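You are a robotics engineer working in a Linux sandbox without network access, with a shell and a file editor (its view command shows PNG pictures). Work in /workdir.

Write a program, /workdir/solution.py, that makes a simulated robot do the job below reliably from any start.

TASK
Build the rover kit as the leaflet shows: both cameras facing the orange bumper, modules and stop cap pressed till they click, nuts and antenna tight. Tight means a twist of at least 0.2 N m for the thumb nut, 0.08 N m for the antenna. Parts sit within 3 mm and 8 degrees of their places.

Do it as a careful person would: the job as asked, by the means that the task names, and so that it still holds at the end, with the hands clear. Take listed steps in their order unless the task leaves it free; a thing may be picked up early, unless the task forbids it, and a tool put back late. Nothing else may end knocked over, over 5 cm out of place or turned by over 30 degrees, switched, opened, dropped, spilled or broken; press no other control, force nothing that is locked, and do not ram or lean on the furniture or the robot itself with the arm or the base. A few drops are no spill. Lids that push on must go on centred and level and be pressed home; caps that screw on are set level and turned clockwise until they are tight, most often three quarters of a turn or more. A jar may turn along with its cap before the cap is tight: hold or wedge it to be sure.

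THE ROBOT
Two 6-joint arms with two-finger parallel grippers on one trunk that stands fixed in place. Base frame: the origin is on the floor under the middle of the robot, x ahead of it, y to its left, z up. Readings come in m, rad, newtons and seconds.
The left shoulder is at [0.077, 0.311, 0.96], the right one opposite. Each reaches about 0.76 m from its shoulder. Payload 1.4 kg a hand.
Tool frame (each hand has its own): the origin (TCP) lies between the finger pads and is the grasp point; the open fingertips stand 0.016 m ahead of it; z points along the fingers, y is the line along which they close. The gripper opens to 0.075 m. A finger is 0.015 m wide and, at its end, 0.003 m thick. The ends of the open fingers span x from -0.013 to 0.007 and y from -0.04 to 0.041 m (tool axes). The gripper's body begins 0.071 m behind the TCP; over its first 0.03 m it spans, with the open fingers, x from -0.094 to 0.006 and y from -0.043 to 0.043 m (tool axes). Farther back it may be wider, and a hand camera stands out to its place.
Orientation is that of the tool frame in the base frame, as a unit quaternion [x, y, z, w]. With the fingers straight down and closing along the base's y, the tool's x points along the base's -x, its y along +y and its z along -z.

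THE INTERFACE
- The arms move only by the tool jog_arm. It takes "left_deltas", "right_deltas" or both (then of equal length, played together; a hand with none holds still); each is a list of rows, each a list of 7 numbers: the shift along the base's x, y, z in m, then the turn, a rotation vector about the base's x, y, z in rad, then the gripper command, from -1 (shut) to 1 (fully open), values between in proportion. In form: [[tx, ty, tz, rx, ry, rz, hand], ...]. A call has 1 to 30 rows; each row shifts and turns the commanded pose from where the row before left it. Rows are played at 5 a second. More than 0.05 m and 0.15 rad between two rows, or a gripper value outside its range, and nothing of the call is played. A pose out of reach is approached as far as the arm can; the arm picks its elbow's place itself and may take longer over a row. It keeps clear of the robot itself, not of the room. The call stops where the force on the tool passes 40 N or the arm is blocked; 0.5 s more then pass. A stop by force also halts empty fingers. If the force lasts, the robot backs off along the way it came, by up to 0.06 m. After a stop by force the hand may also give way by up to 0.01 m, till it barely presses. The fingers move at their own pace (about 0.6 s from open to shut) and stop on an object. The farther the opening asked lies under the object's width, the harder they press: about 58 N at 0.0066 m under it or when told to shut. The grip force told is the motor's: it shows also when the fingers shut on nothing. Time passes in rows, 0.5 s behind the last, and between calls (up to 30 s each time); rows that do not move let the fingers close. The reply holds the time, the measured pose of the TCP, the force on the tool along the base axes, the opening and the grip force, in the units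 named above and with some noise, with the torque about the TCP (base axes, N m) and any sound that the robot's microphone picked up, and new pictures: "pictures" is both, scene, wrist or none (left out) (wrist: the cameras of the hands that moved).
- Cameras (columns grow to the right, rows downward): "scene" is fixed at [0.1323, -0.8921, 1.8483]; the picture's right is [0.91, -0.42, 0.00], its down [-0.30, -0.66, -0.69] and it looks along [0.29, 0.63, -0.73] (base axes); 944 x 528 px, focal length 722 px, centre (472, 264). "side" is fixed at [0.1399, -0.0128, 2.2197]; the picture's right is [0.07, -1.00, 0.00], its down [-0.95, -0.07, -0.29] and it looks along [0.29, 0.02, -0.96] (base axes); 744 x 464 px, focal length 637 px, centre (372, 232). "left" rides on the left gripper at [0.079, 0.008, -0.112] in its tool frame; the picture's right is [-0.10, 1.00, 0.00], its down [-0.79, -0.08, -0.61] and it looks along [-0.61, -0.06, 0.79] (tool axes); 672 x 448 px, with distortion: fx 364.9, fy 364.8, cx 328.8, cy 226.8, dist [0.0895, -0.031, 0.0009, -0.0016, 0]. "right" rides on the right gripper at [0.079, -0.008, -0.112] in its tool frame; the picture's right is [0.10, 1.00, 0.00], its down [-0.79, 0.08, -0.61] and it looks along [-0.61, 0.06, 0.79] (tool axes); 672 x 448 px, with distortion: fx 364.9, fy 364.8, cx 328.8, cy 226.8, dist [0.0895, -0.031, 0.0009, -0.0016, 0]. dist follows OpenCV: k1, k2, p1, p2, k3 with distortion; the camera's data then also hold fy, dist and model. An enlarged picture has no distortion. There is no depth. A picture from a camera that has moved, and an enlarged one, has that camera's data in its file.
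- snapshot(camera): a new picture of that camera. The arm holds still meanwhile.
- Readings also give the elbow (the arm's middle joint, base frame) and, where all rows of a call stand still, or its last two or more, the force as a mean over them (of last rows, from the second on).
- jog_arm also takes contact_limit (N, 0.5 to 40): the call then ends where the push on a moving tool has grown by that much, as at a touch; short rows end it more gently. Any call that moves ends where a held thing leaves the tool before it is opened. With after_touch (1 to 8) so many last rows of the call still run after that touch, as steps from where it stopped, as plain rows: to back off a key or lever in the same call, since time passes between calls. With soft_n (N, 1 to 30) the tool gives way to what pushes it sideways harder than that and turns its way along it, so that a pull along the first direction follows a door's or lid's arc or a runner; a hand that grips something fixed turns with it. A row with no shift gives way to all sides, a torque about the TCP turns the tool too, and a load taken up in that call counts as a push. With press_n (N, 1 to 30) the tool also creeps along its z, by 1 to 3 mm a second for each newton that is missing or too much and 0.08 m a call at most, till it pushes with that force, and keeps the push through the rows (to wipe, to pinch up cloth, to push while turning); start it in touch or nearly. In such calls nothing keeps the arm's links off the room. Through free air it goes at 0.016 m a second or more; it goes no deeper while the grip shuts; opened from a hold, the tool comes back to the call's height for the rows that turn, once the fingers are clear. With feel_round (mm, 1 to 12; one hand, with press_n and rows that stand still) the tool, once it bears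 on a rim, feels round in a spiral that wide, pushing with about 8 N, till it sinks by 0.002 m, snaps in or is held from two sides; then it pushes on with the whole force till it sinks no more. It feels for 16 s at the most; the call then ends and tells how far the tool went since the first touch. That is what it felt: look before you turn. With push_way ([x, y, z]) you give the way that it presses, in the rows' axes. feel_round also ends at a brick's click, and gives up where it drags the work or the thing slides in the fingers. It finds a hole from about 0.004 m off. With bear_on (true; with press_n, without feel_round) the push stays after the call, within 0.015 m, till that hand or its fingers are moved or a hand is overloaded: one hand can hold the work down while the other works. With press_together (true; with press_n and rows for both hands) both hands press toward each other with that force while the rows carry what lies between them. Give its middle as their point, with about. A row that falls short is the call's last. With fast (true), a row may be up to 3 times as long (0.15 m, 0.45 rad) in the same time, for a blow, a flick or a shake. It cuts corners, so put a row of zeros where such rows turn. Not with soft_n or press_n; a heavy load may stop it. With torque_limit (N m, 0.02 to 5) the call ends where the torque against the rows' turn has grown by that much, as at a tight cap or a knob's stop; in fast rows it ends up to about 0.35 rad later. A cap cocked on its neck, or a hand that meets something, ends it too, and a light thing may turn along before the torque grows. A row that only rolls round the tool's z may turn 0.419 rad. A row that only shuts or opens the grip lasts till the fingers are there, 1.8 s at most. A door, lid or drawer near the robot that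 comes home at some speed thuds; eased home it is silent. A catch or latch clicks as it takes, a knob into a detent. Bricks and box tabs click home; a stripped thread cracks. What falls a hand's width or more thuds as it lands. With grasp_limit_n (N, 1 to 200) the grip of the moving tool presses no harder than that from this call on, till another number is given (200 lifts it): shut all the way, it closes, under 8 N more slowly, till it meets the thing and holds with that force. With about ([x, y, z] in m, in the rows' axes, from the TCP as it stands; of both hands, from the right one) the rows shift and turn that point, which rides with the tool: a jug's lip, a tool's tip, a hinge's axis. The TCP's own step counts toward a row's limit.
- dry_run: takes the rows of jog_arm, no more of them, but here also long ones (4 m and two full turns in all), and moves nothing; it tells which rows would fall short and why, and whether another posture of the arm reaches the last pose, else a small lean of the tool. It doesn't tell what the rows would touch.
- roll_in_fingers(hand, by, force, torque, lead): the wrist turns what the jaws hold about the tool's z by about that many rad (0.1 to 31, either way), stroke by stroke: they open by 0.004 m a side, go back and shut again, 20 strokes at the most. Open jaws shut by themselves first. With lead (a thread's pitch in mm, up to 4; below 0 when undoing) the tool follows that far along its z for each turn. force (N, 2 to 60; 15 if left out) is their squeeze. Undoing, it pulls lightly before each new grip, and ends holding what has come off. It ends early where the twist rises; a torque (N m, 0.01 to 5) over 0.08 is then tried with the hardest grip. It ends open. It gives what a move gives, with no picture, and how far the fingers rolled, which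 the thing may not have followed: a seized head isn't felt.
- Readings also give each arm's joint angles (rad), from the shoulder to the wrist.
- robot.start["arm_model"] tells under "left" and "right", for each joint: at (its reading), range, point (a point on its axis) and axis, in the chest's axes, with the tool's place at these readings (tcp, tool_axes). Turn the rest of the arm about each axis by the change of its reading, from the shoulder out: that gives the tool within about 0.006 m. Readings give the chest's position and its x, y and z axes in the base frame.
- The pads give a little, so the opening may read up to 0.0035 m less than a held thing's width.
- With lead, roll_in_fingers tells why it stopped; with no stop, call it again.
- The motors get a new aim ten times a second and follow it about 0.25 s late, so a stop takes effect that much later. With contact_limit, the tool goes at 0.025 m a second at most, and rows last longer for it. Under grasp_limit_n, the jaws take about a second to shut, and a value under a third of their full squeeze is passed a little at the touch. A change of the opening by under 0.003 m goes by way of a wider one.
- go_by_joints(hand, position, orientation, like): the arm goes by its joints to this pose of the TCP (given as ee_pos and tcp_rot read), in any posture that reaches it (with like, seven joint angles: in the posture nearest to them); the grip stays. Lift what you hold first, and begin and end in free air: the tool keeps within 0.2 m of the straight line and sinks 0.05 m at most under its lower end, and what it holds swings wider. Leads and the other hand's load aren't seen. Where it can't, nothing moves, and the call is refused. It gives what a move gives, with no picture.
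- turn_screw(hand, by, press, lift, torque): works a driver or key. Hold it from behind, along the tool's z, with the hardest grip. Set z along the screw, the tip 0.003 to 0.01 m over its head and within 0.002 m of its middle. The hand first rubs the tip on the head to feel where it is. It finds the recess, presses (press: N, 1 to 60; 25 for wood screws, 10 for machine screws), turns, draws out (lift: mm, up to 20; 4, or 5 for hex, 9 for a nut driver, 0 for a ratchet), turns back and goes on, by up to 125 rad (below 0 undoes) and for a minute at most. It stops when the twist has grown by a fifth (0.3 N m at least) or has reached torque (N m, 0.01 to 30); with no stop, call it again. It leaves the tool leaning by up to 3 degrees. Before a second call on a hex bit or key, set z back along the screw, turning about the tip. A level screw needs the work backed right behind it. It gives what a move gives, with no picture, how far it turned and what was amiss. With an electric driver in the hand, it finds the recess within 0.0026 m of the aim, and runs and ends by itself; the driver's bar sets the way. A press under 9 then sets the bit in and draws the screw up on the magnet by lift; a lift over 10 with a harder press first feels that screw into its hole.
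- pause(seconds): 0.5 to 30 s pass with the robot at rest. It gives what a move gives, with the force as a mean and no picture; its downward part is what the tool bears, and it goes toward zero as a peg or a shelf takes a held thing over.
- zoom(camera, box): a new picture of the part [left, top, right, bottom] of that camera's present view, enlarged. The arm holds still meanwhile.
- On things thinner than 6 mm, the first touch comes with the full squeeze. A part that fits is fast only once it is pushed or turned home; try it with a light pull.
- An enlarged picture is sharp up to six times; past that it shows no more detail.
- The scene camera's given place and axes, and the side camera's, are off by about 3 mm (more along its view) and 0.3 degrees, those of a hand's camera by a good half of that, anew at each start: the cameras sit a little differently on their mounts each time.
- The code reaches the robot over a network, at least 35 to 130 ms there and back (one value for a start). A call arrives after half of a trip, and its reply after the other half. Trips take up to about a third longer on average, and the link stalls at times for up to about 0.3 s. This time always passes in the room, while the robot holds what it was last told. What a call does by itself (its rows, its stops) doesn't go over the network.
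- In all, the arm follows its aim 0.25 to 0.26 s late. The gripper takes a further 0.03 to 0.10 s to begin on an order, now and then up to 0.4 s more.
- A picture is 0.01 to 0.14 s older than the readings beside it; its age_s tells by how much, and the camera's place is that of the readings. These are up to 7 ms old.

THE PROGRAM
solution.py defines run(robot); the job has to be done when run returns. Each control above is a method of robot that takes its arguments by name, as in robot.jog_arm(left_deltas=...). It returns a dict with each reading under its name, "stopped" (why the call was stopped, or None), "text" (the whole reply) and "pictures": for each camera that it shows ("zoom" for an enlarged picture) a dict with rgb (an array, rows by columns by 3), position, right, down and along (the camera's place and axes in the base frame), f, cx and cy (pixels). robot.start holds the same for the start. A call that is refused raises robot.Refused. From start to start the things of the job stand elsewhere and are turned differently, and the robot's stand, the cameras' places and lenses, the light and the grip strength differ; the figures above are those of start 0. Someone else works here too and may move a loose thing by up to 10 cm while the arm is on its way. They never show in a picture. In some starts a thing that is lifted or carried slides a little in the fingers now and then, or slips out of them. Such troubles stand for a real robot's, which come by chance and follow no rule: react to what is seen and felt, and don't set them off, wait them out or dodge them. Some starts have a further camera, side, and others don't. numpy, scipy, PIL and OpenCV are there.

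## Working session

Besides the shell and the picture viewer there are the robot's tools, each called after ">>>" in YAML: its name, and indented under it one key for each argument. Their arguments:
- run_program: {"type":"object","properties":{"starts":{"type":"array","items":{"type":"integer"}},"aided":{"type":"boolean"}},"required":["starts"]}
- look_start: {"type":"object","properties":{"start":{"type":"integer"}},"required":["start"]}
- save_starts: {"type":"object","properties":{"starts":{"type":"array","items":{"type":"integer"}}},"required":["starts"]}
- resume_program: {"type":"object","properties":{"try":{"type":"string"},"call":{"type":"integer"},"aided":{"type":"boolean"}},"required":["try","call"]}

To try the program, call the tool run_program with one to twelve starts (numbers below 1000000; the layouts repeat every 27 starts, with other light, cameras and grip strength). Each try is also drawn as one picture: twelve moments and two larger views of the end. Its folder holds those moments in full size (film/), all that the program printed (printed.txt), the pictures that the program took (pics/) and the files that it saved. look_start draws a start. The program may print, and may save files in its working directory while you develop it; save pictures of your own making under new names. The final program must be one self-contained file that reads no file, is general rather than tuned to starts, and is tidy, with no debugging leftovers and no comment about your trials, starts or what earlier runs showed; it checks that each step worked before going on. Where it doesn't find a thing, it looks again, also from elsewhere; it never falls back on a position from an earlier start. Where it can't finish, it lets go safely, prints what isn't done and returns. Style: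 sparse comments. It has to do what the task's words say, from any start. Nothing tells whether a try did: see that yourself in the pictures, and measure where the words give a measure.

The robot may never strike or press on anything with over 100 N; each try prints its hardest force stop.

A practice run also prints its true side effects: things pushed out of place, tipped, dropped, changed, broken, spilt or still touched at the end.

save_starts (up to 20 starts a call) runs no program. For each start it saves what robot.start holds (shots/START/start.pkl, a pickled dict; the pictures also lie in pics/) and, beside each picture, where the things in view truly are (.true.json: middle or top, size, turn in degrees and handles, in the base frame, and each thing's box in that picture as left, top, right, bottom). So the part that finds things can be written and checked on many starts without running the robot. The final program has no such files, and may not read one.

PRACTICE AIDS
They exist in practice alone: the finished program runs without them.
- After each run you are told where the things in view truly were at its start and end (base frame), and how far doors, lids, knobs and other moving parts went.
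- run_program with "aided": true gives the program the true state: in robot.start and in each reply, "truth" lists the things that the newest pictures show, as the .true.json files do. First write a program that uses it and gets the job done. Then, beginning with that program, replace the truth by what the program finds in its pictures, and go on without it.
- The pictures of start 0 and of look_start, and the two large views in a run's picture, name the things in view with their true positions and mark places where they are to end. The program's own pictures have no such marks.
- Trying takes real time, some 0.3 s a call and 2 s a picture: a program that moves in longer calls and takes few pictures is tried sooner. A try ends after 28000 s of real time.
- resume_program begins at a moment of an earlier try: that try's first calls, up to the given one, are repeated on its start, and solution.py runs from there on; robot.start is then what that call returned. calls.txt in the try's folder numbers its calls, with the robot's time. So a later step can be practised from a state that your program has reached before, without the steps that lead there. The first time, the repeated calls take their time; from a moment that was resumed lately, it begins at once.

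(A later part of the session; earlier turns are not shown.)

```bash
cd /workdir; cat src/e_rig.py src/f_grips.py
```

```text
# ---------------------------------------------------------------- looking and moving

class Failed(Exception):
    pass


class NoWay(Failed):
    """The arm has no clear way to its goal."""


class Lost(Failed):
    """A part is not where it was thought to be."""

    def __init__(self, part, how='is not where it was'):
        super().__init__(f'the {part.name} {how}')


TABLE = Body('bench', Model().box(700, 0, 630, 2400, 680, 740, None, ''))
SURROUNDINGS = Body('surroundings', Model().box(620, -740, 470, 600, 740, 785, None, '').box(960, 0, 260, 2400, 740, 1050, None, '')
                    .box(620, 800, 470, 480, 740, 800, None, ''))


class Rig:
    def __init__(self, robot):
        self.robot, self.belief, self.parts = robot, Belief(), []
        start = robot.start
        self.hands = [Hand(side, start, self.belief) for side in ('left', 'right')]
        self.left, self.right = self.hands
        self.cameras = {h.side: Camera(h.side, start['pictures'][h.side], h.camera) for h in self.hands}
        for name in ('scene', 'side'):
            if name in start['pictures']:
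                frame = Frame(camera_pose(start['pictures'][name]))
                self.belief.loosen(frame, spread(3, 5, 0.3, 0.3))
                self.cameras[name] = Camera(name, start['pictures'][name], frame)
        self.clicked, self.resting, self.stop = False, True, None

    def other(self, hand):
        return self.right if hand is self.left else self.left

    def named(self, name, index=0):
        return [b for b in self.parts if b.name == name][index]

    def holder(self, part):
        return next((h for h in self.hands if h.held is part), None)

    def scene(self):
        return self.parts + [b for h in self.hands for b in [h.tool] + h.shape()[1:4]]

    def obstacles(self, hand, ignore=()):
        return [b for b in self.parts + [TABLE, SURROUNDINGS] if b is not hand.held and b not in ignore]

    def picture(self, name, point, size):
        camera = self.cameras[name]
        if not self.resting:
            self.call('pause', seconds=0.5)
        pic = self.listen(self.robot.zoom(camera=name, box=camera.box(point, size)))['pictures']['zoom']
        for hand in self.hands:
            if hand.side == name:
                hand.moved(inverse(inv(hand.origin) @ camera_pose(pic) @ inv(hand.mount)))
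        if camera.gain is None:
            camera.gain = View(pic, camera.frame).balance()
        return View(pic, camera.frame, 1.0 if camera.gain is None else camera.gain)

    def listen(self, reply):
        for line in reply['text'].splitlines():
            for sound in re.findall('snap|click|pop', line) if line.startswith('heard') else []:
                self.clicked = sound != 'pop'
        return reply

    def call(self, name, **arguments):
        reply = self.listen(getattr(self.robot, name)(**arguments))
        self.resting = name == 'pause'
        for hand in self.hands:
            hand.note(reply)
        return reply

    def play(self, orders, **options):
        """Sends orders ({hand: list}); gives False if the robot stopped on the way."""
        rows = {hand: hand.rows(o) for hand, o in orders.items()}
        n = max(map(len, rows.values()))
        for r in rows.values():
            r += [[0.0] * 6 + r[-1][6:]] * (n - len(r))
        for i in range(0, n, 30):
            self.stop = self.call('jog_arm', **{f'{h.side}_deltas': r[i:i + 30] for h, r in rows.items()}, **options)['stopped']
            if self.stop:
                for hand in rows:
                    hand.stopped()
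                if any(hand.held for hand in rows):
                    self.call('pause', seconds=0.6)
                break
        for hand in self.hands:
            if hand.held and hand.grip == 0 and hand.width < min(0.4 * hand.span, 0.004):
                part, hand.held = hand.held, None
                self.belief.attach(part, None)
                raise Lost(part, 'slipped out')
        return not self.stop

    def follow(self, hand, path, push=None, **options):
        done = self.play({hand: hand.orders(path, push)}, **options)
        if done and push is None:
            hand.learn()
        return done

    def move(self, hand, goal, step=0.02):
        return self.follow(hand, steps(hand.T, goal, step))

    def settle(self, hand, goal, within=0.6 * MM, tries=4):
        for _ in range(tries):
            d = gap(hand.T, goal)
            if np.linalg.norm(d[:3] * (1, 1, 0.5)) < within and np.linalg.norm(d[3:]) < 12 * within:
                break
            self.move(hand, goal)

    def grip(self, hand, width, force=200):
        hand.grip = width
        return self.play({hand: [hand.order]}, grasp_limit_n=force)

    def room(self, hand, T, width=None, ignore=(), most=0.02):
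        shape = hand.shape(T, width)
        return clearance(shape[:1] + shape[2:], self.obstacles(hand, ignore), most)

    def apart(self, hand, T):
        return clearance(hand.shape(T), self.other(hand).shape(), 0.05)

    def route(self, hand, goal, width, margin):
        """Waypoints from where the hand stands to a pose, clear of everything; None if there is no way."""
        start, others = hand.T, self.other(hand).shape()
        ends = [(T[:3, 3], self.room(hand, T, w), self.apart(hand, T)) for T, w in ((start, hand.width), (goal, width))]
        least = min(0.03, hand.joints(start)[1] - 0.005)

        def free(T):
            far = [np.linalg.norm(T[:3, 3] - end[0]) for end in ends]
            room, apart = (min(k * margin, *(end[k] + 0.2 * max(0, d - 0.02) for end, d in zip(ends, far))) - MM for k in (1, 2))
            wide = max(width, hand.width) if min(far) > 0.05 else hand.width if far[0] < far[1] else width
            return (hand.joints(T)[1] > least and self.room(hand, T, wide, most=room) >= room
                    and clearance(hand.shape(T), others, apart) >= apart)

        def clear(A, B):
            path = steps(A, B, 0.012, 0.08)
            return all(free(T) for k in (0, 4, 2, 6, 1, 5, 3, 7) for T in path[::-1][k::8])

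        nodes = []
        for T in (start, goal):
            back = -turn(heading_of(T) * UP)[:, 0]
            nodes += [shifted(T, up * UP + away * back) for up in (0, 0.025, 0.05, 0.09, 0.14, 0.2) for away in (0, 0.04, 0.09, 0.16) if up or away]
        for heading in np.radians([-30, -5, 20]) * hand.sign:
            for far, high in ((0.33, 0.0), (0.45, 0.05), (0.5, 0.12)):
                nodes.append(pose(apply(hand.origin, (far * np.cos(heading), far * np.sin(heading), high)), aim(heading, 2 * far - 0.1)))
        nodes = [start, goal] + [T for T in nodes if hand.joints(T)[1] > 0.1]
        places, ways = np.array([T[:3, 3] for T in nodes]), np.array([T[:3, :3].ravel() for T in nodes])
        cost = cdist(places, places) + 0.05 * cdist(ways, ways) + 0.03
        good = {0, 1}
        for _ in range(400):
            before = dijkstra(cost, indices=1, return_predecessors=True)[1]
            if before[0] < 0:
                return None
            chain = [0]
            while chain[-1] != 1:
                chain.append(before[chain[-1]])
            for item in chain + list(zip(chain, chain[1:])):
                if item not in good:
                    if not (clear(nodes[item[0]], nodes[item[1]]) if isinstance(item, tuple) else free(nodes[item])):
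                        cost[item] = cost.T[item] = np.inf
                        break
                    good.add(item)
            else:
                return [nodes[i] for i in chain]

    def travel(self, hand, goal, width=None, again=True):
        width = hand.width if width is None else width
        for margin in (0.018, 0.010, 0.005) if self.apart(hand, goal) > 0.012 else ():
            route = self.route(hand, goal, width, margin)
            if route:
                break
        else:
            raise NoWay('no clear way for the arm')
        path = []
        for A, B in zip(route, route[1:]):
            n = len(steps(A, B, 1.8 * margin, 0.1)) + 1
            s = (np.arange(n) + 1) / n
            path += [between(A, B, k) for k in 0.55 * s + 0.45 * (1 - np.cos(np.pi * s)) / 2]
        orders = hand.orders(path)
        if abs(width - hand.width) > 0.002:
            old, half, new = ([(0.012 - self.room(hand, T, w, most=0.012)) ** 2 for T in path] for w in np.linspace(hand.width, width, 3))
            k = min(range(1, len(path) + 1), key=lambda k: sum(old[:k]) + sum(half[max(0, k - 2):k]) + sum(new[max(0, k - 2):]))
            orders.insert(k, width)
        if self.play({hand: orders}):
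            return hand.learn()
        if not again or 'left the tool' not in self.stop:
            raise Failed('the arm was stopped')
        self.travel(hand, goal, width, False)

    def viewpoint(self, hand, point, distance, heading, elevation):
        """The tool pose at which the hand's camera sees a point, just clear of the fingertips."""
        R = aim(heading, np.pi / 2 - elevation - 24 * DEG)
        sight = turn((0, 0, heading)) @ (np.cos(elevation), 0, -np.sin(elevation))
        return pose(point - distance * sight - R @ hand.mount[:3, 3], R)

    def bearing(self, hand, point):
        return np.arctan2(point[1] - hand.origin[1, 3], point[0] - hand.origin[0, 3])


# ---------------------------------------------------------------- grips and seats

TIP = np.array([7, 0, 16]) * MM
TILTS = np.radians([44, 48, 40, 52, 36, 55, 32, 58, 28, 62, 24, 66, 16, 8])

# where the fingertips go on each part (x, y, z in mm), its width there, and the tool's heading on it
GRIPS = {
    'battery': [((0, 0, 13), 70, 90)],
    'driver': [((0, 0, 3), 50, 90)],
    'short spacer': [((0, 0, 18), 18, 90)],
    'long spacer': [((0, 0, 26), 18, 90)],
    'plywood deck': [((x, 4, 8), 3, 90) for x in (-40.5, 40.5)],
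    'stereo camera': [((x, 0, z), 24, h) for x, z in ((0, 6), (-15, 6), (15, 6), (-30, 11), (30, 11)) for h in (0, 180)],
    'computer': [((x, 0, 14.5), 50, h) for x in (0, -15, 15) for h in (0, 180)],
    'top deck': [((0, -40, 7), 28, h) for h in (90, 70, 110, 50, 130)],
    'nut': [((0, 0, 3.5), 26, 90)],
    'lidar': [((0, 0, z), 54, 90) for z in (5, 11)],
    'stop cap': [((0, 0, 8), 30, 90)],
    'mast': [((0, 0, 48), 14, h) for h in (90, 0, 180)] + [((0, 0, 85), w, h) for w, h in ((40, 90), (22, 0), (22, 180))],
    'antenna': [((0, 0, 12), 16, 90)],
}

# the part that carries it, its places there (mm), and how far above them it begins to go on
SEATS = {
    'driver': ('base', [(0, 30, 50)], 6.5),
    'battery': ('base', [(0, -35, 50)], 8.5),
    'short spacer': ('base', [(x, y, 50) for x, y in POSTS], 110),
    'plywood deck': ('base', [(0, 0, 86)], 74),
    'stereo camera': ('plywood deck', [(0, -63.8, 5)], 7),
    'computer': ('plywood deck', [(0, 20, 5)], 12),
    'long spacer': ('base', [(x, y, 91) for x, y in POSTS], 69),
    'top deck': ('base', [(0, 0, 141)], 19),
    'nut': ('base', [(x, y, 145.5) for x, y in POSTS], 14.5),
    'stop cap': ('top deck', [(0, 26, 6)], 6.3),
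    'lidar': ('top deck', [(0, -40, 5)], 11),
    'antenna': ('top deck', [(46, 40, 5)], 11),
    'mast': ('top deck', [(-46, 40, 5)], 17.7),
}
CLICKS = ('driver', 'stereo camera', 'lidar', 'stop cap', 'mast')
# the squeeze (N) with which it is run down, and the twist (N m) that makes it tight
THREADS = {'nut': (20, 0.42), 'antenna': (18, 0.15)}
SEATED = {'nut': 1.2 * MM, 'antenna': 4.5 * MM}


def hold_for(point, heading, tilt):
    """A part's pose in the tool's frame, with the fingertips just past a point of it."""
    R = aim(heading, tilt)
    return inv(pose((np.array(point) + 3 * np.array([np.cos(heading), np.sin(heading), 0])) * MM - R @ TIP, R))


def heading_of(T):
    return np.arctan2(-T[0, 1], T[1, 1])


def opening(width):
    return min(OPEN, width + (14 if width > 5 * MM else 10) * MM)


@lru_cache(None)
def holds(name, model, tilt):
    """The ways to hold a part at this tilt in which only the pads touch it, each with the width gripped."""
    ways = [(hold_for(point, heading * DEG, tilt), width * MM) for point, width, heading in GRIPS[name]]
    return [(hold, width) for hold, width in ways
            if clearance([Body('gripper', gripper_model(round(opening(width), 3)), inv(hold))], [Body(name, model)]) > MM]


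class Planner(Rig):
    def ease(self, hand, T, width, part, enough=0.0):
        """Up to 1: how much room the joints, the fingertips and the rest of the arm have there."""
        ease = min(1.0, hand.joints(T)[1] / 0.35)
        others = self.obstacles(hand, [part])
        for tips, room in ((False, 9 * MM), (True, 2.4 * MM)):
            if ease > enough:
                ease = min(ease, clearance([Body('gripper', gripper_model(round(width, 3), tips), T)], others, room) / room)
        return ease

    def stance(self, hand, part, hold, T, rise, width, enough=0.0):
        """The easiest tool pose at which the held part stands at T, and can rise from there."""
        poses = [T @ inv(hold)]
        if part.name in ROUND:
            swing = self.bearing(hand, T[:3, 3]) - heading_of(poses[0])
            poses = [swung(poses[0], T[:3, 3], (swing + a * DEG) * UP) for a in (0, 12, -12, 24, -24, 36, -36, 50, -50, 65, -65)]
        best = enough, None
        for G in poses:
            if best[0] > 0.97:
                break
            ease = 1.0
            for z in (rise, 0, rise / 2):
                ease = min(ease, self.ease(hand, shifted(G, z * UP), width, part, best[0])) if ease > best[0] else ease
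            if ease > best[0] + 0.02 * (best[1] is not None):
                best = ease, G
        return best

    def plan(self, part, goal, rise):
        """The best way to carry a part there: ease, hand, the tool's pose at the part, and the width gripped."""
        best = 0.1, None, None, None
        for tilt in TILTS:
            handy = 1 - 0.6 * abs(tilt - TILTS[0])
            for hand in self.hands:
                for hold, width in holds(part.name, part.model, tilt):
                    enough = (best[0] + 0.02) / handy
                    there, G = self.stance(hand, part, hold, goal, rise, min(opening(width), width + 3 * MM), enough)
                    if G is not None:
                        here, G = self.stance(hand, part, hold, part.T, 0.025, opening(width), enough)
                    if G is not None:
                        best = handy * min(here, there), hand, G, width
        return best

    def ease_from(self, part, T, goal, rise):
        home = part.local
        part.put(T)
        ease = self.plan(part, goal, rise)[0]
        part.local = home
        return ease

    def touch(self, hand, paths, part, width, others=()):
        """The easiest way to set the fingertips on a point that rides on a part through these poses."""
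        best = 0.0, None
        for point, poses in paths:
            for tilt in np.radians([28, 36, 44, 52, 58, 64]):
                for swing in np.radians([0, -15, 15, -30, 30]):
                    R = aim(self.bearing(hand, point) + swing, tilt)
                    path = [T @ inv(poses[0]) @ pose(point - R @ TIP, R) for T in poses]
                    ease = min(0.75, clearance(hand.shape(path[0], 0.03), others, 0.03) / 0.03)
                    for T in path[::-max(1, len(path) // 3)] + path[:1]:
                        for z in (0.004, 0.03):
                            ease = min(ease, self.ease(hand, shifted(T, z * UP), width, part, best[0])) if ease > best[0] else ease
                    if ease > best[0] + 0.03:
                        best = ease, path
        return best

    def arc(self, hand, part, T):
        """Tool poses of the widest clockwise stroke round an upright part at T, if possible with the elbow well bent."""
        point, width = GRIPS[part.name][0][:2]
        best = []
        for least, elbow in ((0.55, -48), (0.4, -54), (0.3, -64)):
            for tilt in np.radians([44, 50, 56, 62, 68]):
                run = []
                for heading in self.bearing(hand, T[:3, 3]) + np.radians(np.arange(80, -81, -4)):
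                    G = pose(T[:3, 3]) @ inv(hold_for(point, heading, tilt))
                    free = hand.joints(G)[0][2] > elbow * DEG and self.ease(hand, G, opening(width * MM), part, least) > least
                    run = run + [G] if free else []
                    best = max(best, run, key=len)
            if len(best) > 11:
                break
        return best[::2]

    def vantage(self, hand, part, poses):
        """A pose from which this hand sees a part well while the other takes it through these tool poses."""
        worker = self.other(hand)
        busy = [b for T in poses for b in worker.shape(T)]
        T = poses[-1] @ inv(worker.T) @ part.T if worker.held is part else part.T
        marks = apply(T, part.model.points[::max(1, len(part.model.points) // 60)])
        point = apply(T, (0, 0, 0.005))
        screens = [b for b in self.parts if b is not part] + worker.shape(poses[-1])[:4]
        across = unit(point - (poses[-1] @ worker.mount)[:3, 3])
        options = [hand.T] + [self.viewpoint(hand, point, distance, self.bearing(hand, point) - hand.sign * swing * DEG, rise * DEG)
                              for distance in (0.3, 0.38, 0.46) for swing in (-15, 0, 15, 30, 45, 60) for rise in (14, 25, 38)]
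        scored = []
        for V in options:
            eye = V @ hand.mount
            sight = apply(inv(eye), point)
            if hand.joints(V)[1] > 0.15 and np.abs(sight[:2]).max() < 0.35 * sight[2]:
                depth = cast(screens + hand.shape(V)[:1], eye[:3, 3], unit(marks - eye[:3, 3]))[0]
                seen = np.mean(depth > np.linalg.norm(marks - eye[:3, 3], axis=1) - MM)
                angle = np.linalg.norm(np.cross(across, unit(point - eye[:3, 3])))
                scored.append((seen * angle / sight[2] ** 0.3 * (1.15 if V is options[0] else 1), V))
        for _, V in sorted(scored, key=lambda s: -s[0]):
            if self.room(hand, V) > 0.018 and clearance(hand.shape(V), busy, 0.05) > 0.04:
                return V
        return self.rest(hand)

    def rest(self, hand):
        return pose(hand.origin[:3, 3] + (0.3, 0.06 * hand.sign, 0.0), aim(0.2 * hand.sign, 30 * DEG))
```

```bash
cd /workdir; cat src/g_find.py src/i_job.py
```

```text
# ---------------------------------------------------------------- finding and following the parts

RACK = (('short spacer', -160), ('short spacer', -115), ('short spacer', -70), ('long spacer', -25), ('long spacer', 20),
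        ('long spacer', 65), ('antenna', 110), ('mast', 161.5))
LOOSE = ('base', 'plywood deck', 'top deck', 'rack', 'computer', 'battery', 'driver', 'stereo camera', 'lidar', 'stop cap',
         'nut', 'nut', 'nut')
TURNS = {'stereo camera': (180,), 'driver': (45, -45, 90), **dict.fromkeys(LOOSE[:3], (15, -15, 30, -30, 45, -45, 90, -90, 180))}
DIM, SEEN, GOOD = 0.45, 0.58, 0.64
UNKNOWN = Body('unknown', Model().box(620, 0, 440, 1100, 740, 905, None, ''))


class Finder(Planner):
    def track(self, cameras, part, point, size, sigma, axes=None):
        return self.match([self.picture(name, point, size) for name in cameras], part, sigma, axes)

    def match(self, views, part, sigma, axes=None):
        """Fits a part that may have shifted by sigma, or by more; gives the share of its outline found."""
        start = self.belief.save()
        best = -1, 0, start
        for wider, onward in ((1, False), (3, False), (8, False), (1, True)):
            self.belief.restore(best[2] if onward else start)
            self.belief.loosen(part, wider * sigma, axes=axes)
            for hand in self.hands:
                self.belief.loosen(hand.tool, (wider - 1) * spread(0.5, 0.5, 0.1, 0.1))
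            edges = fit(self.belief, views, self.parts, self.scene())
            share, whole = support(edges, part)[0], support(edges)[0]
            twins = [b for b in self.parts if b.name == part.name and np.linalg.norm(gap(b.T, part.T)[:3]) < 0.01]
            if (share + whole) / 2 > best[0] + 0.04 and len(twins) == 1:
                best = (share + whole) / 2, min(share, whole + 0.25), self.belief.save()
            if best[0] > 0.66 and best[1] > 0.66:
                break
        self.belief.restore(best[2] if best[1] > DIM else start)
        return best[1]

    def size_of(self, part):
        return float(np.clip(2 * part.model.radius + 0.03, 0.09, 0.3))

    def sight(self, hands, part, side, up=0, lean=0):
        """Measures where a part lies."""
        sigma = spread(side, up, lean, 0 if part.name in ROUND else side)
        return self.track([h.side for h in hands], part, apply(part.T, part.model.middle), self.size_of(part), sigma)

    def watch(self, hands, part, slide=0.5):
        """Measures how a held part lies in the fingers; gives whether it was seen."""
        sigma = slide * np.array([MM, 0.3 * MM, MM, 0.5 * DEG, 2 * DEG, 0.5 * DEG])
        point = apply(part.T, part.model.middle * (1, 1, 0.5))
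        share = self.track([h.side for h in hands], part, point, self.size_of(part), sigma, self.holder(part).T)
        return share > DIM or slide < 3 and self.watch(hands, part, 3)

    def stand_aside(self):
        for hand in self.hands:
            T = pose(hand.origin[:3, 3] + (0.13, 0.2 * hand.sign, 0.02), aim(hand.sign, 5 * DEG))
            if np.linalg.norm(gap(hand.T, T)[:3]) > 0.02:
                self.travel(hand, T)

    def overlook(self, hand, point, swing, distance=0.34):
        for elevation in np.radians([55, 45, 35]):
            for far in (distance, distance + 0.08):
                V = self.viewpoint(hand, point, far, self.bearing(hand, point) - hand.sign * swing * DEG, elevation)
                if hand.joints(V)[1] > 0.15 and self.room(hand, V) > 0.018:
                    self.approach(hand, V)
                    return True
        return False

    def approach(self, hand, goal, width=None, later=()):
        """Travels to a pose; the other arm gives way if it is near that pose, the later ones or the way there."""
        other = self.other(hand)
        if min(self.apart(hand, T) for T in (goal, *later)) > 0.04:
            with suppress(NoWay):
                return self.travel(hand, goal, width)
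        try:
            self.travel(other, self.rest(other))
        except NoWay:
            self.travel(hand, self.rest(hand))
            self.travel(other, self.rest(other))
        self.travel(hand, goal, width)

    def confirm(self, part, camera, views, near, reach):
        """Tries the places in the views that look like the part; keeps the one where its outline fits best."""
        group = [b for b in self.parts if part in b.chain()]
        others = [b for b in self.parts if b not in group and b.name not in ('bars', 'unknown')]
        start = self.belief.save()

        def trial(view, T, side, yaw):
            self.belief.restore(start)
            part.parent, part.local = None, T
            self.belief.loosen(part, spread(side, 0.1, 0.05, 0 if part.name in ROUND else yaw), keep=0)
            edges = fit(self.belief, [view], group, self.scene())
            share, count = support(edges)
            marks = np.concatenate([e.support() for e in edges]).mean() if count > 25 and clearance([part], others) > -0.002 else -1
            return min(share, marks + 0.1), part.T, self.belief.save()

        best = 0, None, None
        for T in candidates(views, part.name, [b for b in self.scene() if b not in group and b is not UNKNOWN]):
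            self.belief.restore(start)
            point = apply(T, part.model.middle)
            if near is not None and np.linalg.norm((point - near)[:2]) > reach:
                continue
            if any(b.model.distance(apply(inv(b.T), point[None]), 0.01) < 0.003 for b in others + [SURROUNDINGS]):
                continue
            view = self.picture(camera, point, 2 * part.model.radius + 0.05)
            found = trial(view, T, 6, 2 if part.name == 'rack' else 8)
            for a in TURNS.get(part.name, ()):
                if 0.2 < found[0] < GOOD or part.name == 'stereo camera':
                    found = max(found, trial(view, T @ flat(0, 0, 0, a * DEG), 6, 8), key=lambda f: f[0] - 0.02 * (f is not found))
            for a in (6, -6) * (part.name == 'base'):
                found = max(found, trial(view, found[1] @ flat(0, 0, 0, a * DEG), 2, 1.5), key=lambda f: f[0] - 0.02 * (f is not found))
            best = max(best, found, key=lambda f: f[0])
            if best[0] > GOOD:
                break
        self.belief.restore(best[2] if best[0] > SEEN else start)
        return best[0] > SEEN

    def tiles(self):
        return [self.picture('scene', np.array([0.6, y, BENCH]), 0.6) for y in (-0.33, 0.36, 0.02)]

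    def find(self, part, near=None, reach=0.16):
        """Looks for a part, first with the scene camera, then from the hands."""
        if near is not None and self.confirm(part, 'scene', [self.picture('scene', near, 0.45)], near, reach):
            return
        spots = [near] * 3 if near is not None else []
        spots += [np.array([x, y, BENCH]) for x, y in ((0.5, -0.27), (0.5, 0.35), (0.65, -0.33), (0.65, 0.38), (0.55, -0.1), (0.55, 0.15))]
        for i, spot in enumerate(spots):
            hand = self.left if spot[1] > 0 else self.right
            if self.overlook(hand, spot, (0, 35, -25)[i % 3]):
                views = [self.picture(hand.side, spot, 1.0)]
                if self.confirm(part, hand.side, views, near if spot is near else None, reach):
                    return
        self.stand_aside()
        if not self.confirm(part, 'scene', self.tiles(), None, 0):
            raise Failed(f'the {part.name} is not to be seen')

    def review(self):
        """Finds again whatever is no longer where it stood on the bench."""
        views = self.tiles()
        for part in [b for b in self.parts if b.name in LOOSE and b.parent is None]:
            start, point = self.belief.save(), apply(part.T, part.model.middle)
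            self.belief.loosen(part, spread(1, 0, 0, 0.5))
            share, count = support(fit(self.belief, views, [b for b in self.parts if part in b.chain()], self.scene()))
            self.belief.restore(start)
            if count > 40 and share < DIM:
                self.confirm(part, 'scene', views, point, 0.16)

    def spot(self, part, places, hand=None):
        """Looks for a part at these places (parent, pose on it), with the scene camera or from a hand."""
        for parent, local in places:
            point = apply(local if parent is None else parent.T @ local, part.model.middle)
            if hand is None or self.overlook(hand, point, 15, 0.26):
                start = self.belief.save()
                part.parent, part.local = parent, local
                self.belief.loosen(part, spread(0.5, 0.5, 0.3, 0.3), keep=0)
                sigma = spread(1.5, 2, 1, 0 if part.name in ROUND else 1.5)
                if self.track([hand.side if hand else 'scene'], part, point, self.size_of(part), sigma) > SEEN:
                    return True
                self.belief.restore(start)
        return False

    def recover(self, part, places):
        """Finds a lost part: where it was last thought to be, at these places, or else on the bench."""
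        self.stand_aside()
        self.review()
        places, point = [(part.parent, part.local), *places], apply(part.T, part.model.middle)
        if not any(self.spot(part, places, hand) for hand in (None, self.left if point[1] > 0 else self.right)):
            self.find(part, point * (1, 1, 0) + BENCH * UP)

    def add(self, name, local=None, parent=None):
        part = Body(name, self.models[name], local, parent)
        self.parts.append(part)
        self.belief.loosen(part, spread(0.7, 0.1, 0.1, 0 if name in ROUND else 1))
        return part

    def recognize(self, hand, point):
        """Fits what the hand's camera sees to the known parts, which tells how the arm's readings are off."""
        views, start = [self.picture(hand.side, point, 1.0)], self.belief.save()
        best = SEEN, start
        for scale in (0, 2, 3):
            self.belief.restore(start)
            if scale:
                hand.mistrust(scale)
            share = support(fit(self.belief, views, self.parts, self.scene(), 1500 + 2000 * scale))[0]
            if share > best[0] + 0.02 * (best[1] is not start):
                best = share, self.belief.save()
            if best[0] > 0.7:
                break
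        self.belief.restore(best[1])
        return best[1] is not start

    def calibrate(self, hand):
        point = np.array([0.56, 0.28 * hand.sign, BENCH])
        if not any(self.overlook(hand, point, swing) and self.recognize(hand, point) for swing in (0, 20, -15)):
            raise Failed('the parts are not to be made out from the hand')
        point = apply(self.named('base').T, 0.05 * UP)
        any(self.overlook(hand, point, swing) and self.recognize(hand, point) for swing in (40, 10, 25))

    def survey(self):
        self.models, self.parts = kit_models(), [UNKNOWN]
        self.stand_aside()
        self.parts, views, missing = [], self.tiles(), []
        for name in LOOSE:
            part = self.add(name, flat(2, 0, 0))
            for small, x in RACK if name == 'rack' else []:
                self.add(small, flat(x * MM, 0, 8 * MM), part)
            if not self.confirm(part, 'scene', views, None, 0):
                missing.append(part)
        self.parts += [UNKNOWN] * any(b.name in ('base', 'rack') for b in missing)
        for hand in self.hands:
            self.calibrate(hand)
        for part in missing:
            self.find(part)
        self.parts = [b for b in self.parts if b is not UNKNOWN]
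        for name in ('plywood deck', 'top deck'):
            self.add('bars', shifted(self.named(name).T, -0.016 * UP))


# ---------------------------------------------------------------- the job

class Builder(Worker):
    def post_grips(self, hand, base, post, poses, low):
        """Ways to hold a post while the base goes through these poses: (ease, tool poses), best first."""
        found, home = [], base.local
        for z in (low, low + 15, low + 30):
            points = [apply(T, np.array([*post, z]) * MM) for T in poses]
            for tilt in np.radians([52, 58, 64]):
                for swing in np.radians([-10, 5, 20, 35]) * -hand.sign:
                    path = [pose(p, aim(self.bearing(hand, p) + swing, tilt)) for p in points]
                    ease = 1.0
                    for k in (0, -1, len(poses) // 2):
                        base.local = poses[k]
                        ease = min(ease, self.ease(hand, path[k], 0.024, None, 0.2)) if ease > 0.2 else ease
                    found.append((ease - (z - low) / 300, path))
        base.local = home
        return sorted(found, key=lambda f: -f[0])[:8]

    def shift_base(self, goal, low):
        """Slides and turns the base on the bench, with a hand on each side post."""
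        base = self.named('base')
        poses = [base.T] + steps(base.T, goal, 0.005, 0.05)
        pairs = [(min(a, b, min(clearance(self.left.shape(A[k], 0.024), self.right.shape(B[k], 0.024), 0.03) for k in (0, -1)) / 0.03), A, B)
                 for a, A in self.post_grips(self.left, base, POSTS[0], poses, low)[:4]
                 for b, B in self.post_grips(self.right, base, POSTS[1], poses, low)[:4]]
        ease, *paths = max(pairs, key=lambda p: p[0])
        if ease < 0.2:
            raise Failed('the base is out of reach')
        paths = dict(zip(self.hands, paths))
        holds = {hand: inv(base.T) @ path[0] for hand, path in paths.items()}

        def behind(T):
            return shifted(T, -0.03 * T[:3, 2])

        for hand in self.hands:
            go = self.approach if hand is self.left else self.travel
            go(hand, behind(base.T @ holds[hand]), 0.024)
            if self.track([hand.side], base, apply(base.T, (0, 0, 0.08)), 0.3, spread(0.5, 0, 0, 0.3)) < DIM:
                raise Lost(base)
            self.move(hand, base.T @ holds[hand], 0.008)
        for hand in self.hands:
            hand.grip = 0
        self.play({hand: [hand.order] for hand in self.hands}, grasp_limit_n=20)
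        marks = [apply(inv(base.T), hand.T[:3, 3]) for hand in self.hands]
        pushes = {hand: np.array([np.r_[3 * unit(B[:3, 3] - A[:3, 3]), 0, 0, 0] for A, B in zip(path, path[1:])]) for hand, path in paths.items()}
        self.play({hand: hand.orders(path[1:], pushes[hand] * np.minimum(1, np.arange(1, len(path))[:, None] / 3), False) for hand, path in paths.items()})
        for _ in range(4):
            if max(np.linalg.norm(gap(hand.T, path[-1])[:2]) for hand, path in paths.items()) < 0.004:
                break
            self.play({hand: [displaced(hand.order, s * gap(hand.T, path[-1])) for s in (0.45, 0.9)] for hand, path in paths.items()})
        self.play({hand: hand.orders([hand.T] * 3) for hand in self.hands})
        was, now = marks[1] - marks[0], self.right.T[:3, 3] - self.left.T[:3, 3]
        T = flat(0, 0, BENCH, np.arctan2(now[1], now[0]) - np.arctan2(was[1], was[0]))
        base.local = shifted(T, ((self.left.T[:3, 3] + self.right.T[:3, 3]) / 2 - apply(T, np.mean(marks, 0))) * (1, 1, 0))
        for hand in self.hands:
            hand.grip = 0.024
        self.play({hand: [hand.order] for hand in self.hands}, grasp_limit_n=200)
        self.play({hand: hand.orders(steps(hand.T, behind(hand.T), 0.008)) for hand in self.hands})
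        if self.track(('left', 'right'), base, apply(base.T, (0, 0, 0.08)), 0.3, spread(2, 0, 0, 1.5)) < DIM:
            raise Lost(base)

    def place_base(self, yaw, low):
        """Brings the base as near to the robot as the rack allows, turned so that the next parts can be reached."""
        base = self.named('base')
        others = [b for b in self.parts if base not in b.chain()]
        for _ in range(3):
            goals = [flat(x, y, BENCH, yaw * DEG) for x in np.arange(0.56, 0.7, 0.003) for y in (0.04, 0.03, 0.05)]
            goal = next((T for T in goals if clearance([Body('', base.model, T)], others, 0.012) > 0.011), flat(*base.T[:3, 3], yaw * DEG))
            d = gap(base.T, goal)
            if np.linalg.norm(d[:2]) < 0.008 and abs(d[5]) < 5 * DEG:
                break
            try:
                self.shift_base(goal, low)
            except Lost:
                self.recover(base, [])

    def install(self, name, index=0):
        """Sets the next part of this kind on its seat and makes it fast."""
        seat, entry = self.seat(name, index)
        base = self.named('base')
        part = next(b for b in self.parts if b.name == name and base not in b.chain())
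        self.home, self.clicked, lost = (part.parent, part.local), False, False
        for _ in range(6):
            try:
                if lost:
                    self.recover(part, [(seat.parent, shifted(seat.local, 0.002 * UP)), self.home])
                    lost = False
                fast = name in CLICKS or name in THREADS
                if self.holder(part) or not (self.started(part, seat, entry) if fast else self.seated(part, seat)):
                    self.mount(part, seat, entry)
                if self.started(part, seat, entry):
                    self.fasten(part, seat)
                if self.seated(part, seat) and (self.clicked or name not in CLICKS):
                    return
            except Failed as trouble:
                print(trouble)
                lost = lost or isinstance(trouble, Lost)
        raise Failed(f'the {name} could not be fitted')

    def seated(self, part, seat):
        d = self.off(part, seat)
        square = lean_of(part.T) < 5 * DEG and (part.name in ROUND or abs(d[5]) < 6 * DEG)
        return square and np.linalg.norm(d[:2]) < 0.003 and d[2] < SEATED.get(part.name, 2.5 * MM)

    def steps(self):
        def fit_on(name, index=0):
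            return name, lambda: self.install(name, index)

        yield 'look round', self.survey
        yield 'base', lambda: self.place_base(-102, 75)
        yield from (fit_on('driver'), fit_on('battery'))
        yield from (fit_on('short spacer', i) for i in (2, 1, 0))
        yield from (fit_on('plywood deck'), fit_on('stereo camera'))
        yield 'turn of the base', lambda: self.place_base(-38, 110)
        yield fit_on('computer')
        yield from (fit_on('long spacer', i) for i in (2, 1, 0))
        yield fit_on('top deck')
        yield from (fit_on('nut', i) for i in (2, 1, 0))
        yield from (fit_on(name) for name in ('stop cap', 'lidar', 'antenna', 'mast'))

    def finish(self):
        for hand in self.hands:
            self.travel(hand, self.rest(hand))
```

```bash
cd /workdir; cat src/h_work.py
```

```text
# ---------------------------------------------------------------- picking up and setting on

SLIDERS = ('computer', 'lidar', 'battery', 'driver')


def down(force):
    return np.array([0, 0, -force, 0, 0, 0])


class Worker(Finder):
    def pick(self, hand, part, G, width):
        hold = inv(G) @ part.T

        def goal(z):
            return shifted(part.T @ inv(hold), z * UP)

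        self.approach(hand, goal(0.03), opening(width), [goal(0)])
        if self.sight([hand], part, 2.0) < SEEN:
            raise Lost(part)
        self.move(hand, goal(0.015), 0.008)
        self.settle(hand, goal(0.015), 1.5 * MM, 2)
        self.move(hand, goal(0), 0.006)
        self.settle(hand, goal(0), 1.5 * MM, 2)
        self.grip(hand, 0)
        if not max(-0.005, -0.7 * width) < hand.width - width < 0.003:
            self.grip(hand, opening(width))
            self.move(hand, goal(0.035), 0.01)
            raise Lost(part, 'was missed by the fingers')
        self.home = part.parent, part.local
        self.belief.attach(part, hand.tool)
        hand.held, hand.span = part, hand.width
        self.belief.loosen(part, np.array([0.7 * MM, MM, 0.7 * MM, DEG, DEG, DEG]), axes=hand.T)
        self.move(hand, shifted(hand.T, 0.028 * UP), 0.008)

    def relax(self, hand):
        self.follow(hand, [hand.T] * 2, down(0))

    def release(self, hand, host):
        part, hand.held = hand.held, None
        self.belief.attach(part, host)
        self.follow(hand, [hand.T] * 2, down(0.4))
        widths = [min(OPEN, hand.width + k * MM) for k in ((9, 13, 18, 25, 32) if hand.width > 0.005 else (5,))]
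        self.grip(hand, max(widths, key=lambda w: min(self.room(hand, shifted(hand.T, z * UP), w, most=0.008) for z in (0, 0.015, 0.03))))

    def rise(self, hand, height=0.025):
        """Lifts the hand, and tilts it up where the arm would not reach otherwise."""
        T = shifted(hand.T, height * UP)
        ways = [swung(T, apply(T, TIP), a * DEG * turn(heading_of(T) * UP)[:, 1]) for a in (0, -3, 3, -6, 6, -10)]
        self.move(hand, max(ways, key=lambda T: min(0.1, hand.joints(T)[1])), 0.008)

    def jostle(self):
        self.belief.loosen(self.named('base'), spread(0.4, 0, 0, 0.25))

    def off(self, part, seat):
        """How far a part's foot lies from a seat, in base axes."""
        return gap(seat.T, part.T)

    def over(self, part, seat, height):
        return shifted(seat.T, height * UP) @ inv(part.local)

    def astray(self, part, seat):
        d = self.off(part, seat)
        return np.linalg.norm(d[:2]) + abs(d[5]) * part.model.radius * 0.6 * (part.name not in ROUND) + 0.015 * np.linalg.norm(d[3:5])

    def carry(self, hand, part, seat, entry):
        """Takes the held part to just over its seat, with the other hand looking on."""
        G = self.stance(hand, part, part.local, seat.T, entry + 0.008, hand.width + 3 * MM, -9)[1]
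        if part.name in ROUND:
            seat.put(pose(seat.T[:3, 3], turn(UP * wrap(yaw_of(G @ part.local) - yaw_of(seat.T))) @ seat.T[:3, :3]))
        high = next((z for z in (0.02, 0.015) if hand.joints(shifted(G, (entry + z) * UP))[1] > 0.07), 0.01)
        poses = [shifted(G, z * UP) for z in (0, entry / 2, entry + high, entry)]
        other = self.other(hand)
        V = self.vantage(other, part, poses)

        def look_on():
            if np.abs(gap(other.T, V)).max() > 0.005 and self.apart(other, V) > 0.03:
                with suppress(NoWay):
                    self.travel(other, V)

        look_on()
        self.approach(hand, poses[2], later=poses)
        look_on()

    def align(self, hand, part, seat, height):
        """Brings the held part over its seat by sight, coming down to this height."""
        for look in range(4):
            before = self.off(part, seat)
            if not self.watch(self.hands, part, 0.2 if look else 1.0):
                raise Failed(f'the {part.name} is not to be made out in the fingers')
            if look and np.linalg.norm((self.off(part, seat) - before)[:2]) < 1.5 * MM:
                break
            self.move(hand, self.over(part, seat, height + 0.003), 0.005)
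        for _ in range(2):
            if self.astray(part, seat) < MM:
                break
            self.move(hand, self.over(part, seat, height), 0.005)

    def wiggle(self, hand, goal, radius, force):
        """Comes down to a pose, pushes lightly and circles there."""
        way = steps(hand.T, goal, 0.002) + [goal]
        circle = [s * np.array([np.cos(a), np.sin(a), 0]) for s, a in zip(np.linspace(0.5, 1.1, 10), np.arange(10))] + [np.zeros(3)]
        pushes = [down(0)] * len(way) + [np.r_[0.2 * radius * c, 0, 0, 0] + down(force * min(1, (i + 1) / 4)) for i, c in enumerate(circle)]
        self.follow(hand, way + [shifted(goal, radius * MM * c) for c in circle], np.array(pushes))
        self.jostle()

    def enter(self, hand, part, seat, entry):
        """Gets the held part started on its seat."""
        for attempt in range(3):
            self.align(hand, part, seat, entry + 0.003)
            for radius in (1.3, 2.0, 3.0):
                self.wiggle(hand, self.over(part, seat, entry - MM), radius, 1.0 + radius / 3)
                if radius > 1.5 or self.off(part, seat)[2] > entry - 0.0045:
                    self.watch(self.hands, part, 0.5)
                if self.off(part, seat)[2] < entry - 0.003:
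                    return
            self.relax(hand)
            self.move(hand, self.over(part, seat, entry + 0.012), 0.005)
        raise Failed(f'the {part.name} does not go on')

    def lower(self, hand, part, seat):
        """Takes the held part down the posts in stages, and eases it where it binds."""
        for _ in range(12):
            height = self.off(part, seat)[2] - 0.02
            if height < 0.004:
                break
            goal = self.over(part, seat, height)
            self.follow(hand, steps(hand.T, goal, 0.007) + [goal], down(0))
            if self.off(part, seat)[2] > height + 0.007:
                self.relax(hand)
                self.watch(self.hands, part, 1.0)
                self.wiggle(hand, self.over(part, seat, self.off(part, seat)[2] - 0.003), 2.0, 1.5)

    def press(self, hand, part, seat):
        """Pushes the held part home, harder if it should click and has not."""
        goal = self.over(part, seat, 0)
        path = steps(hand.T, goal, 0.007)
        self.follow(hand, path + [goal] * 2, np.array([down(0)] * len(path) + [down(1), down(2)]))
        for force in (3.5, 6):
            if part.name in CLICKS and not self.clicked and (force < 4 or part.name != 'stereo camera'):
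                self.follow(hand, [goal] * 3, down(force))
        self.jostle()

    def set_down(self, hand, part, spot):
        self.carry(hand, part, spot, 0.003)
        self.watch(self.hands, part, 1.0)
        self.move(hand, self.over(part, spot, 0.004), 0.006)
        self.follow(hand, [self.over(part, spot, 0)] * 3, np.array([down(0), down(0.5), down(1)]))
        self.release(hand, spot.parent)
        self.rise(hand)
        self.belief.loosen(part, spread(1, 2, 2, 0))
        self.belief.know(part, flat(*part.local[:2, 3], spot.local[2, 3], yaw_of(part.local)), spread(50, 0.1, 0.1, 50))

    def spots(self, part):
        """Free places where a part could be set down, the nearest first."""
        deck, spots = self.named('top deck'), []
        if deck.parent and part.model.radius < 0.025:
            spots += [Frame(flat(x * MM, y * MM, 5 * MM), deck) for x, y in ((-38, -12), (-42, -55), (36, -5), (0, -72))]
        turns = [0] if part.name in ROUND else [0, 18, -18, 35, -35]
        bench = [flat(x, y, BENCH, yaw_of(part.T) + a * DEG) for x in np.arange(0.45, 0.63, 0.04) for y in np.arange(-0.4, 0.45, 0.05) for a in turns]
        spots += [Frame(T) for T in sorted(bench, key=lambda T: np.linalg.norm(gap(part.T, T) * (1, 1, 0, 0, 0, 0.08)))]
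        others = [b for b in self.parts if b is not part]
        return [s for s in spots if clearance([Body('', part.model, shifted(s.T, 0.012 * UP))], others, 0.01) > 0.008]

    def relay(self, part, goal, rise):
        """Sets a part down where a hand can take it on to its goal."""
        if self.plan(part, part.T, 0.02)[0] < 0.25:
            return False
        for spot in self.spots(part)[:130]:
            if self.ease_from(part, spot.T, goal, rise) > 0.45:
                ease, hand, G, width = self.plan(part, spot.T, 0.02)
                if ease > 0.35:
                    self.pick(hand, part, G, width)
                    self.set_down(hand, part, spot)
                    return True
        return False

    def drag(self, part, goal, rise):
        """Slides a flat part over the bench under two fingertips, to where it can be picked up."""
        hand = self.left if part.T[1, 3] > 0 else self.right
        top = part.model.corners[:, 2].max() * UP
        width = 1.2 * part.model.corners[:, 1].max() + 0.012
        others = [b for b in self.parts if b is not part]
        for spot in [s for s in self.spots(part) if s.parent is None][:130]:
            poses = [part.T] + steps(part.T, spot.T, 0.012, 0.08)
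            if clearance([Body('', part.model, T) for T in poses[3:]], others, 0.01) > 0.006 and self.ease_from(part, spot.T, goal, rise) > 0.55:
                ease, path = self.touch(hand, [(apply(part.T, top), poses)], part, width)
                if ease > 0.3:
                    break
        else:
            return False
        hold = inv(part.T) @ path[0]
        self.approach(hand, shifted(path[0], 0.025 * UP), width, path[::4])
        if self.sight([hand], part, 2.0) < SEEN:
            raise Lost(part)
        path = [T @ hold for T in [part.T] + steps(part.T, spot.T, 0.012, 0.08)]
        self.move(hand, shifted(path[0], 0.003 * UP), 0.008)
        self.follow(hand, [path[0]] * 3, np.array([down(1), down(3), down(4)]))
        hold = inv(hand.T) @ part.T
        self.follow(hand, path, np.r_[2.5 * unit(path[-1][:3, 3] - path[0][:3, 3]), 0, 0, 0] + down(4))
        self.relax(hand)
        T = hand.T @ hold
        part.local = flat(*T[:2, 3], BENCH, yaw_of(T))
        self.rise(hand, 0.04)
        self.sight([hand], part, 5.0)
        return True

    def fetch(self, part, goal, rise):
        """Picks a part up with the hand that can take it to its goal; gives that hand."""
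        for _ in range(3):
            ease, hand, G, width = self.plan(part, goal, rise)
            if ease > 0.3 or not (part.name in SLIDERS and self.drag(part, goal, rise) or self.relay(part, goal, rise)):
                break
        if hand is None:
            raise Failed(f'the {part.name} is out of reach')
        self.pick(hand, part, G, width)
        return hand

    def lean_on(self, hand, G, force):
        self.move(hand, shifted(G, 0.003 * UP), 0.008)
        self.follow(hand, [G] * 4, np.outer((0, 0.3, 0.7, 1), down(force)))

    def tap(self, part):
        """Presses on a part with the fingertips till it clicks; the other hand keeps a loose deck from tipping."""
        top = apply(part.T, part.model.corners[:, 2].max() * UP)
        hand = max(self.hands, key=lambda h: self.touch(h, [(top, [part.T])], part, 0.008)[0] + 0.3 * (np.linalg.norm(h.T[:3, 3] - top) < 0.08))
        path = self.touch(hand, [(top, [part.T])], part, 0.008)[1]
        if path is None:
            raise Failed(f'the top of the {part.name} is out of reach')
        G, other, deck, hold = path[0], self.other(hand), part.parent, None
        self.approach(hand, shifted(G, 0.022 * UP), 0.008, [G])
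        if part.name == 'stereo camera':
            points = [(apply(deck.T, np.array(p) * MM), [deck.T]) for p in ((-40.5, 44, 16.7), (40.5, 44, 16.7), (-58, 45, 4.7), (58, 45, 4.7))]
            hold = self.touch(other, points, deck, 0.008, hand.shape() + hand.shape(G) + hand.shape(shifted(G, 0.03 * UP)))[1]
            try:
                if hold:
                    self.travel(other, shifted(hold[0], 0.022 * UP), 0.008)
                    self.lean_on(other, hold[0], 6)
            except NoWay:
                hold = None
        self.lean_on(hand, G, 2)
        for force in (4, 6, 8, 10, 13):
            if self.clicked or hold and force > 8 or not self.follow(hand, [G] * 3, down(force)):
                break
        for h in [hand, other] if hold else [hand]:
            self.relax(h)
            self.rise(h)
        self.jostle()
        self.sight([hand], part, 0.5, 1, 0.5)

    def screw(self, part, seat):
        """Runs a nut or the antenna down stroke by stroke, with a grip that slips, and then tightens it."""
        squeeze, torque = THREADS[part.name]
        hand, arc = max(((h, self.arc(h, part, seat.T)) for h in self.hands), key=lambda a: len(a[1]) + 3 * self.near(a[0], part))
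        if len(arc) < 4:
            raise Failed(f'there is no room to turn the {part.name}')
        arc = [inv(seat.T) @ G for G in arc]
        width = GRIPS[part.name][0][1] * MM
        wide = opening(width)

        def height():
            return self.off(part, seat)[2]

        def stroke():
            return [shifted(seat.T @ G, max(0, height()) * UP) for G in arc]

        def look():
            self.jostle()
            for up in (0.6, 2):
                if self.sight([hand], part, 0.05, up, 0.05) > DIM + 0.05:
                    return
            self.rise(hand)
            raise Lost(part)

        self.belief.know(part, pose(seat.local[:3, 3] + height() * UP, turn(yaw_of(part.local) * UP)), spread(0.25, 50, 0.4, 50))
        if not self.near(hand, part) or min(self.apart(hand, G) for G in stroke()) < 0.04:
            if self.near(hand, part):
                self.rise(hand)
            self.approach(hand, shifted(stroke()[len(arc) // 2], 0.025 * UP), wide, stroke())
            look()
            self.move(hand, stroke()[len(arc) // 2], 0.008)
        stalled, stops = False, 0
        for count in range(90):
            poses = stroke()
            at = int(np.argmin([np.linalg.norm(gap(hand.T, G)[3:]) for G in poses]))
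            self.play({hand: [wide] + hand.orders(steps(hand.T, poses[at], 0.006)[:-1] + poses[at::-1])})
            hand.learn()
            if count % 2 == 0 or stalled:
                look()
            poses = stroke()
            self.settle(hand, poses[0], 2 * MM, 3)
            if stalled or height() < 0.2 * MM:
                self.grip(hand, 0, 2.5 * squeeze)
                start, firm = hand.T, abs(hand.width - width) < 0.004
                slow = [G for A, B in zip(poses, poses[1:8]) for G in steps(A, B, 0.01, 0.036)]
                stalled = not self.follow(hand, slow, down(0), torque_limit=torque) and 'torque' in self.stop
                tight = stalled and firm and height() < SEATED[part.name] and (not stops or abs(gap(start, hand.T)[5]) < 22 * DEG)
                stops = stops + 1 if tight else 0
                if stops == 2:
                    break
            else:
                orders = hand.orders(poses[1:], down(0.6 * (height() > 0.004)))
                stalled = not self.play({hand: [0.0] + orders}, grasp_limit_n=squeeze, torque_limit=0.4 * torque)
        self.grip(hand, wide)
        self.rise(hand)
        if stops < 2:
            raise Failed(f'the {part.name} does not get tight')

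    def near(self, hand, part):
        return np.linalg.norm(hand.T[:3, 3] - part.T[:3, 3]) < 0.04

    def seat(self, name, index):
        host, places, entry = SEATS[name]
        return Frame(pose(np.array(places[index]) * MM), self.named(host)), entry * MM

    def started(self, part, seat, entry):
        d = self.off(part, seat)
        return np.linalg.norm(d[:2]) < 0.004 and d[2] < entry - 0.002

    def mount(self, part, seat, entry):
        if 'spacer' in part.name:
            # It slides down the last bit by itself, which leaves more room for the hand.
            seat, entry = Frame(shifted(seat.local, 0.012 * UP), seat.parent), entry - 0.012
        hand = self.holder(part) or self.fetch(part, seat.T, entry + 0.008)
        self.clicked = False
        if not self.started(part, seat, entry):
            self.carry(hand, part, seat, entry)
            self.enter(hand, part, seat, entry)
        if part.name not in THREADS:
            self.lower(hand, part, seat)
            self.press(hand, part, seat)
        self.release(hand, seat.parent)
        if 'spacer' in part.name:
            part.put(shifted(part.T, -(self.off(part, seat)[2] + 0.012) * UP))
        if part.name not in THREADS:
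            self.rise(hand)
        if self.sight(self.hands, part, 1, 1.5, 1) < DIM:
            self.rise(hand)
            raise Lost(part)

    def fasten(self, part, seat):
        if part.name in THREADS:
            self.screw(part, seat)
        elif part.name in CLICKS and not self.clicked:
            self.tap(part)
```

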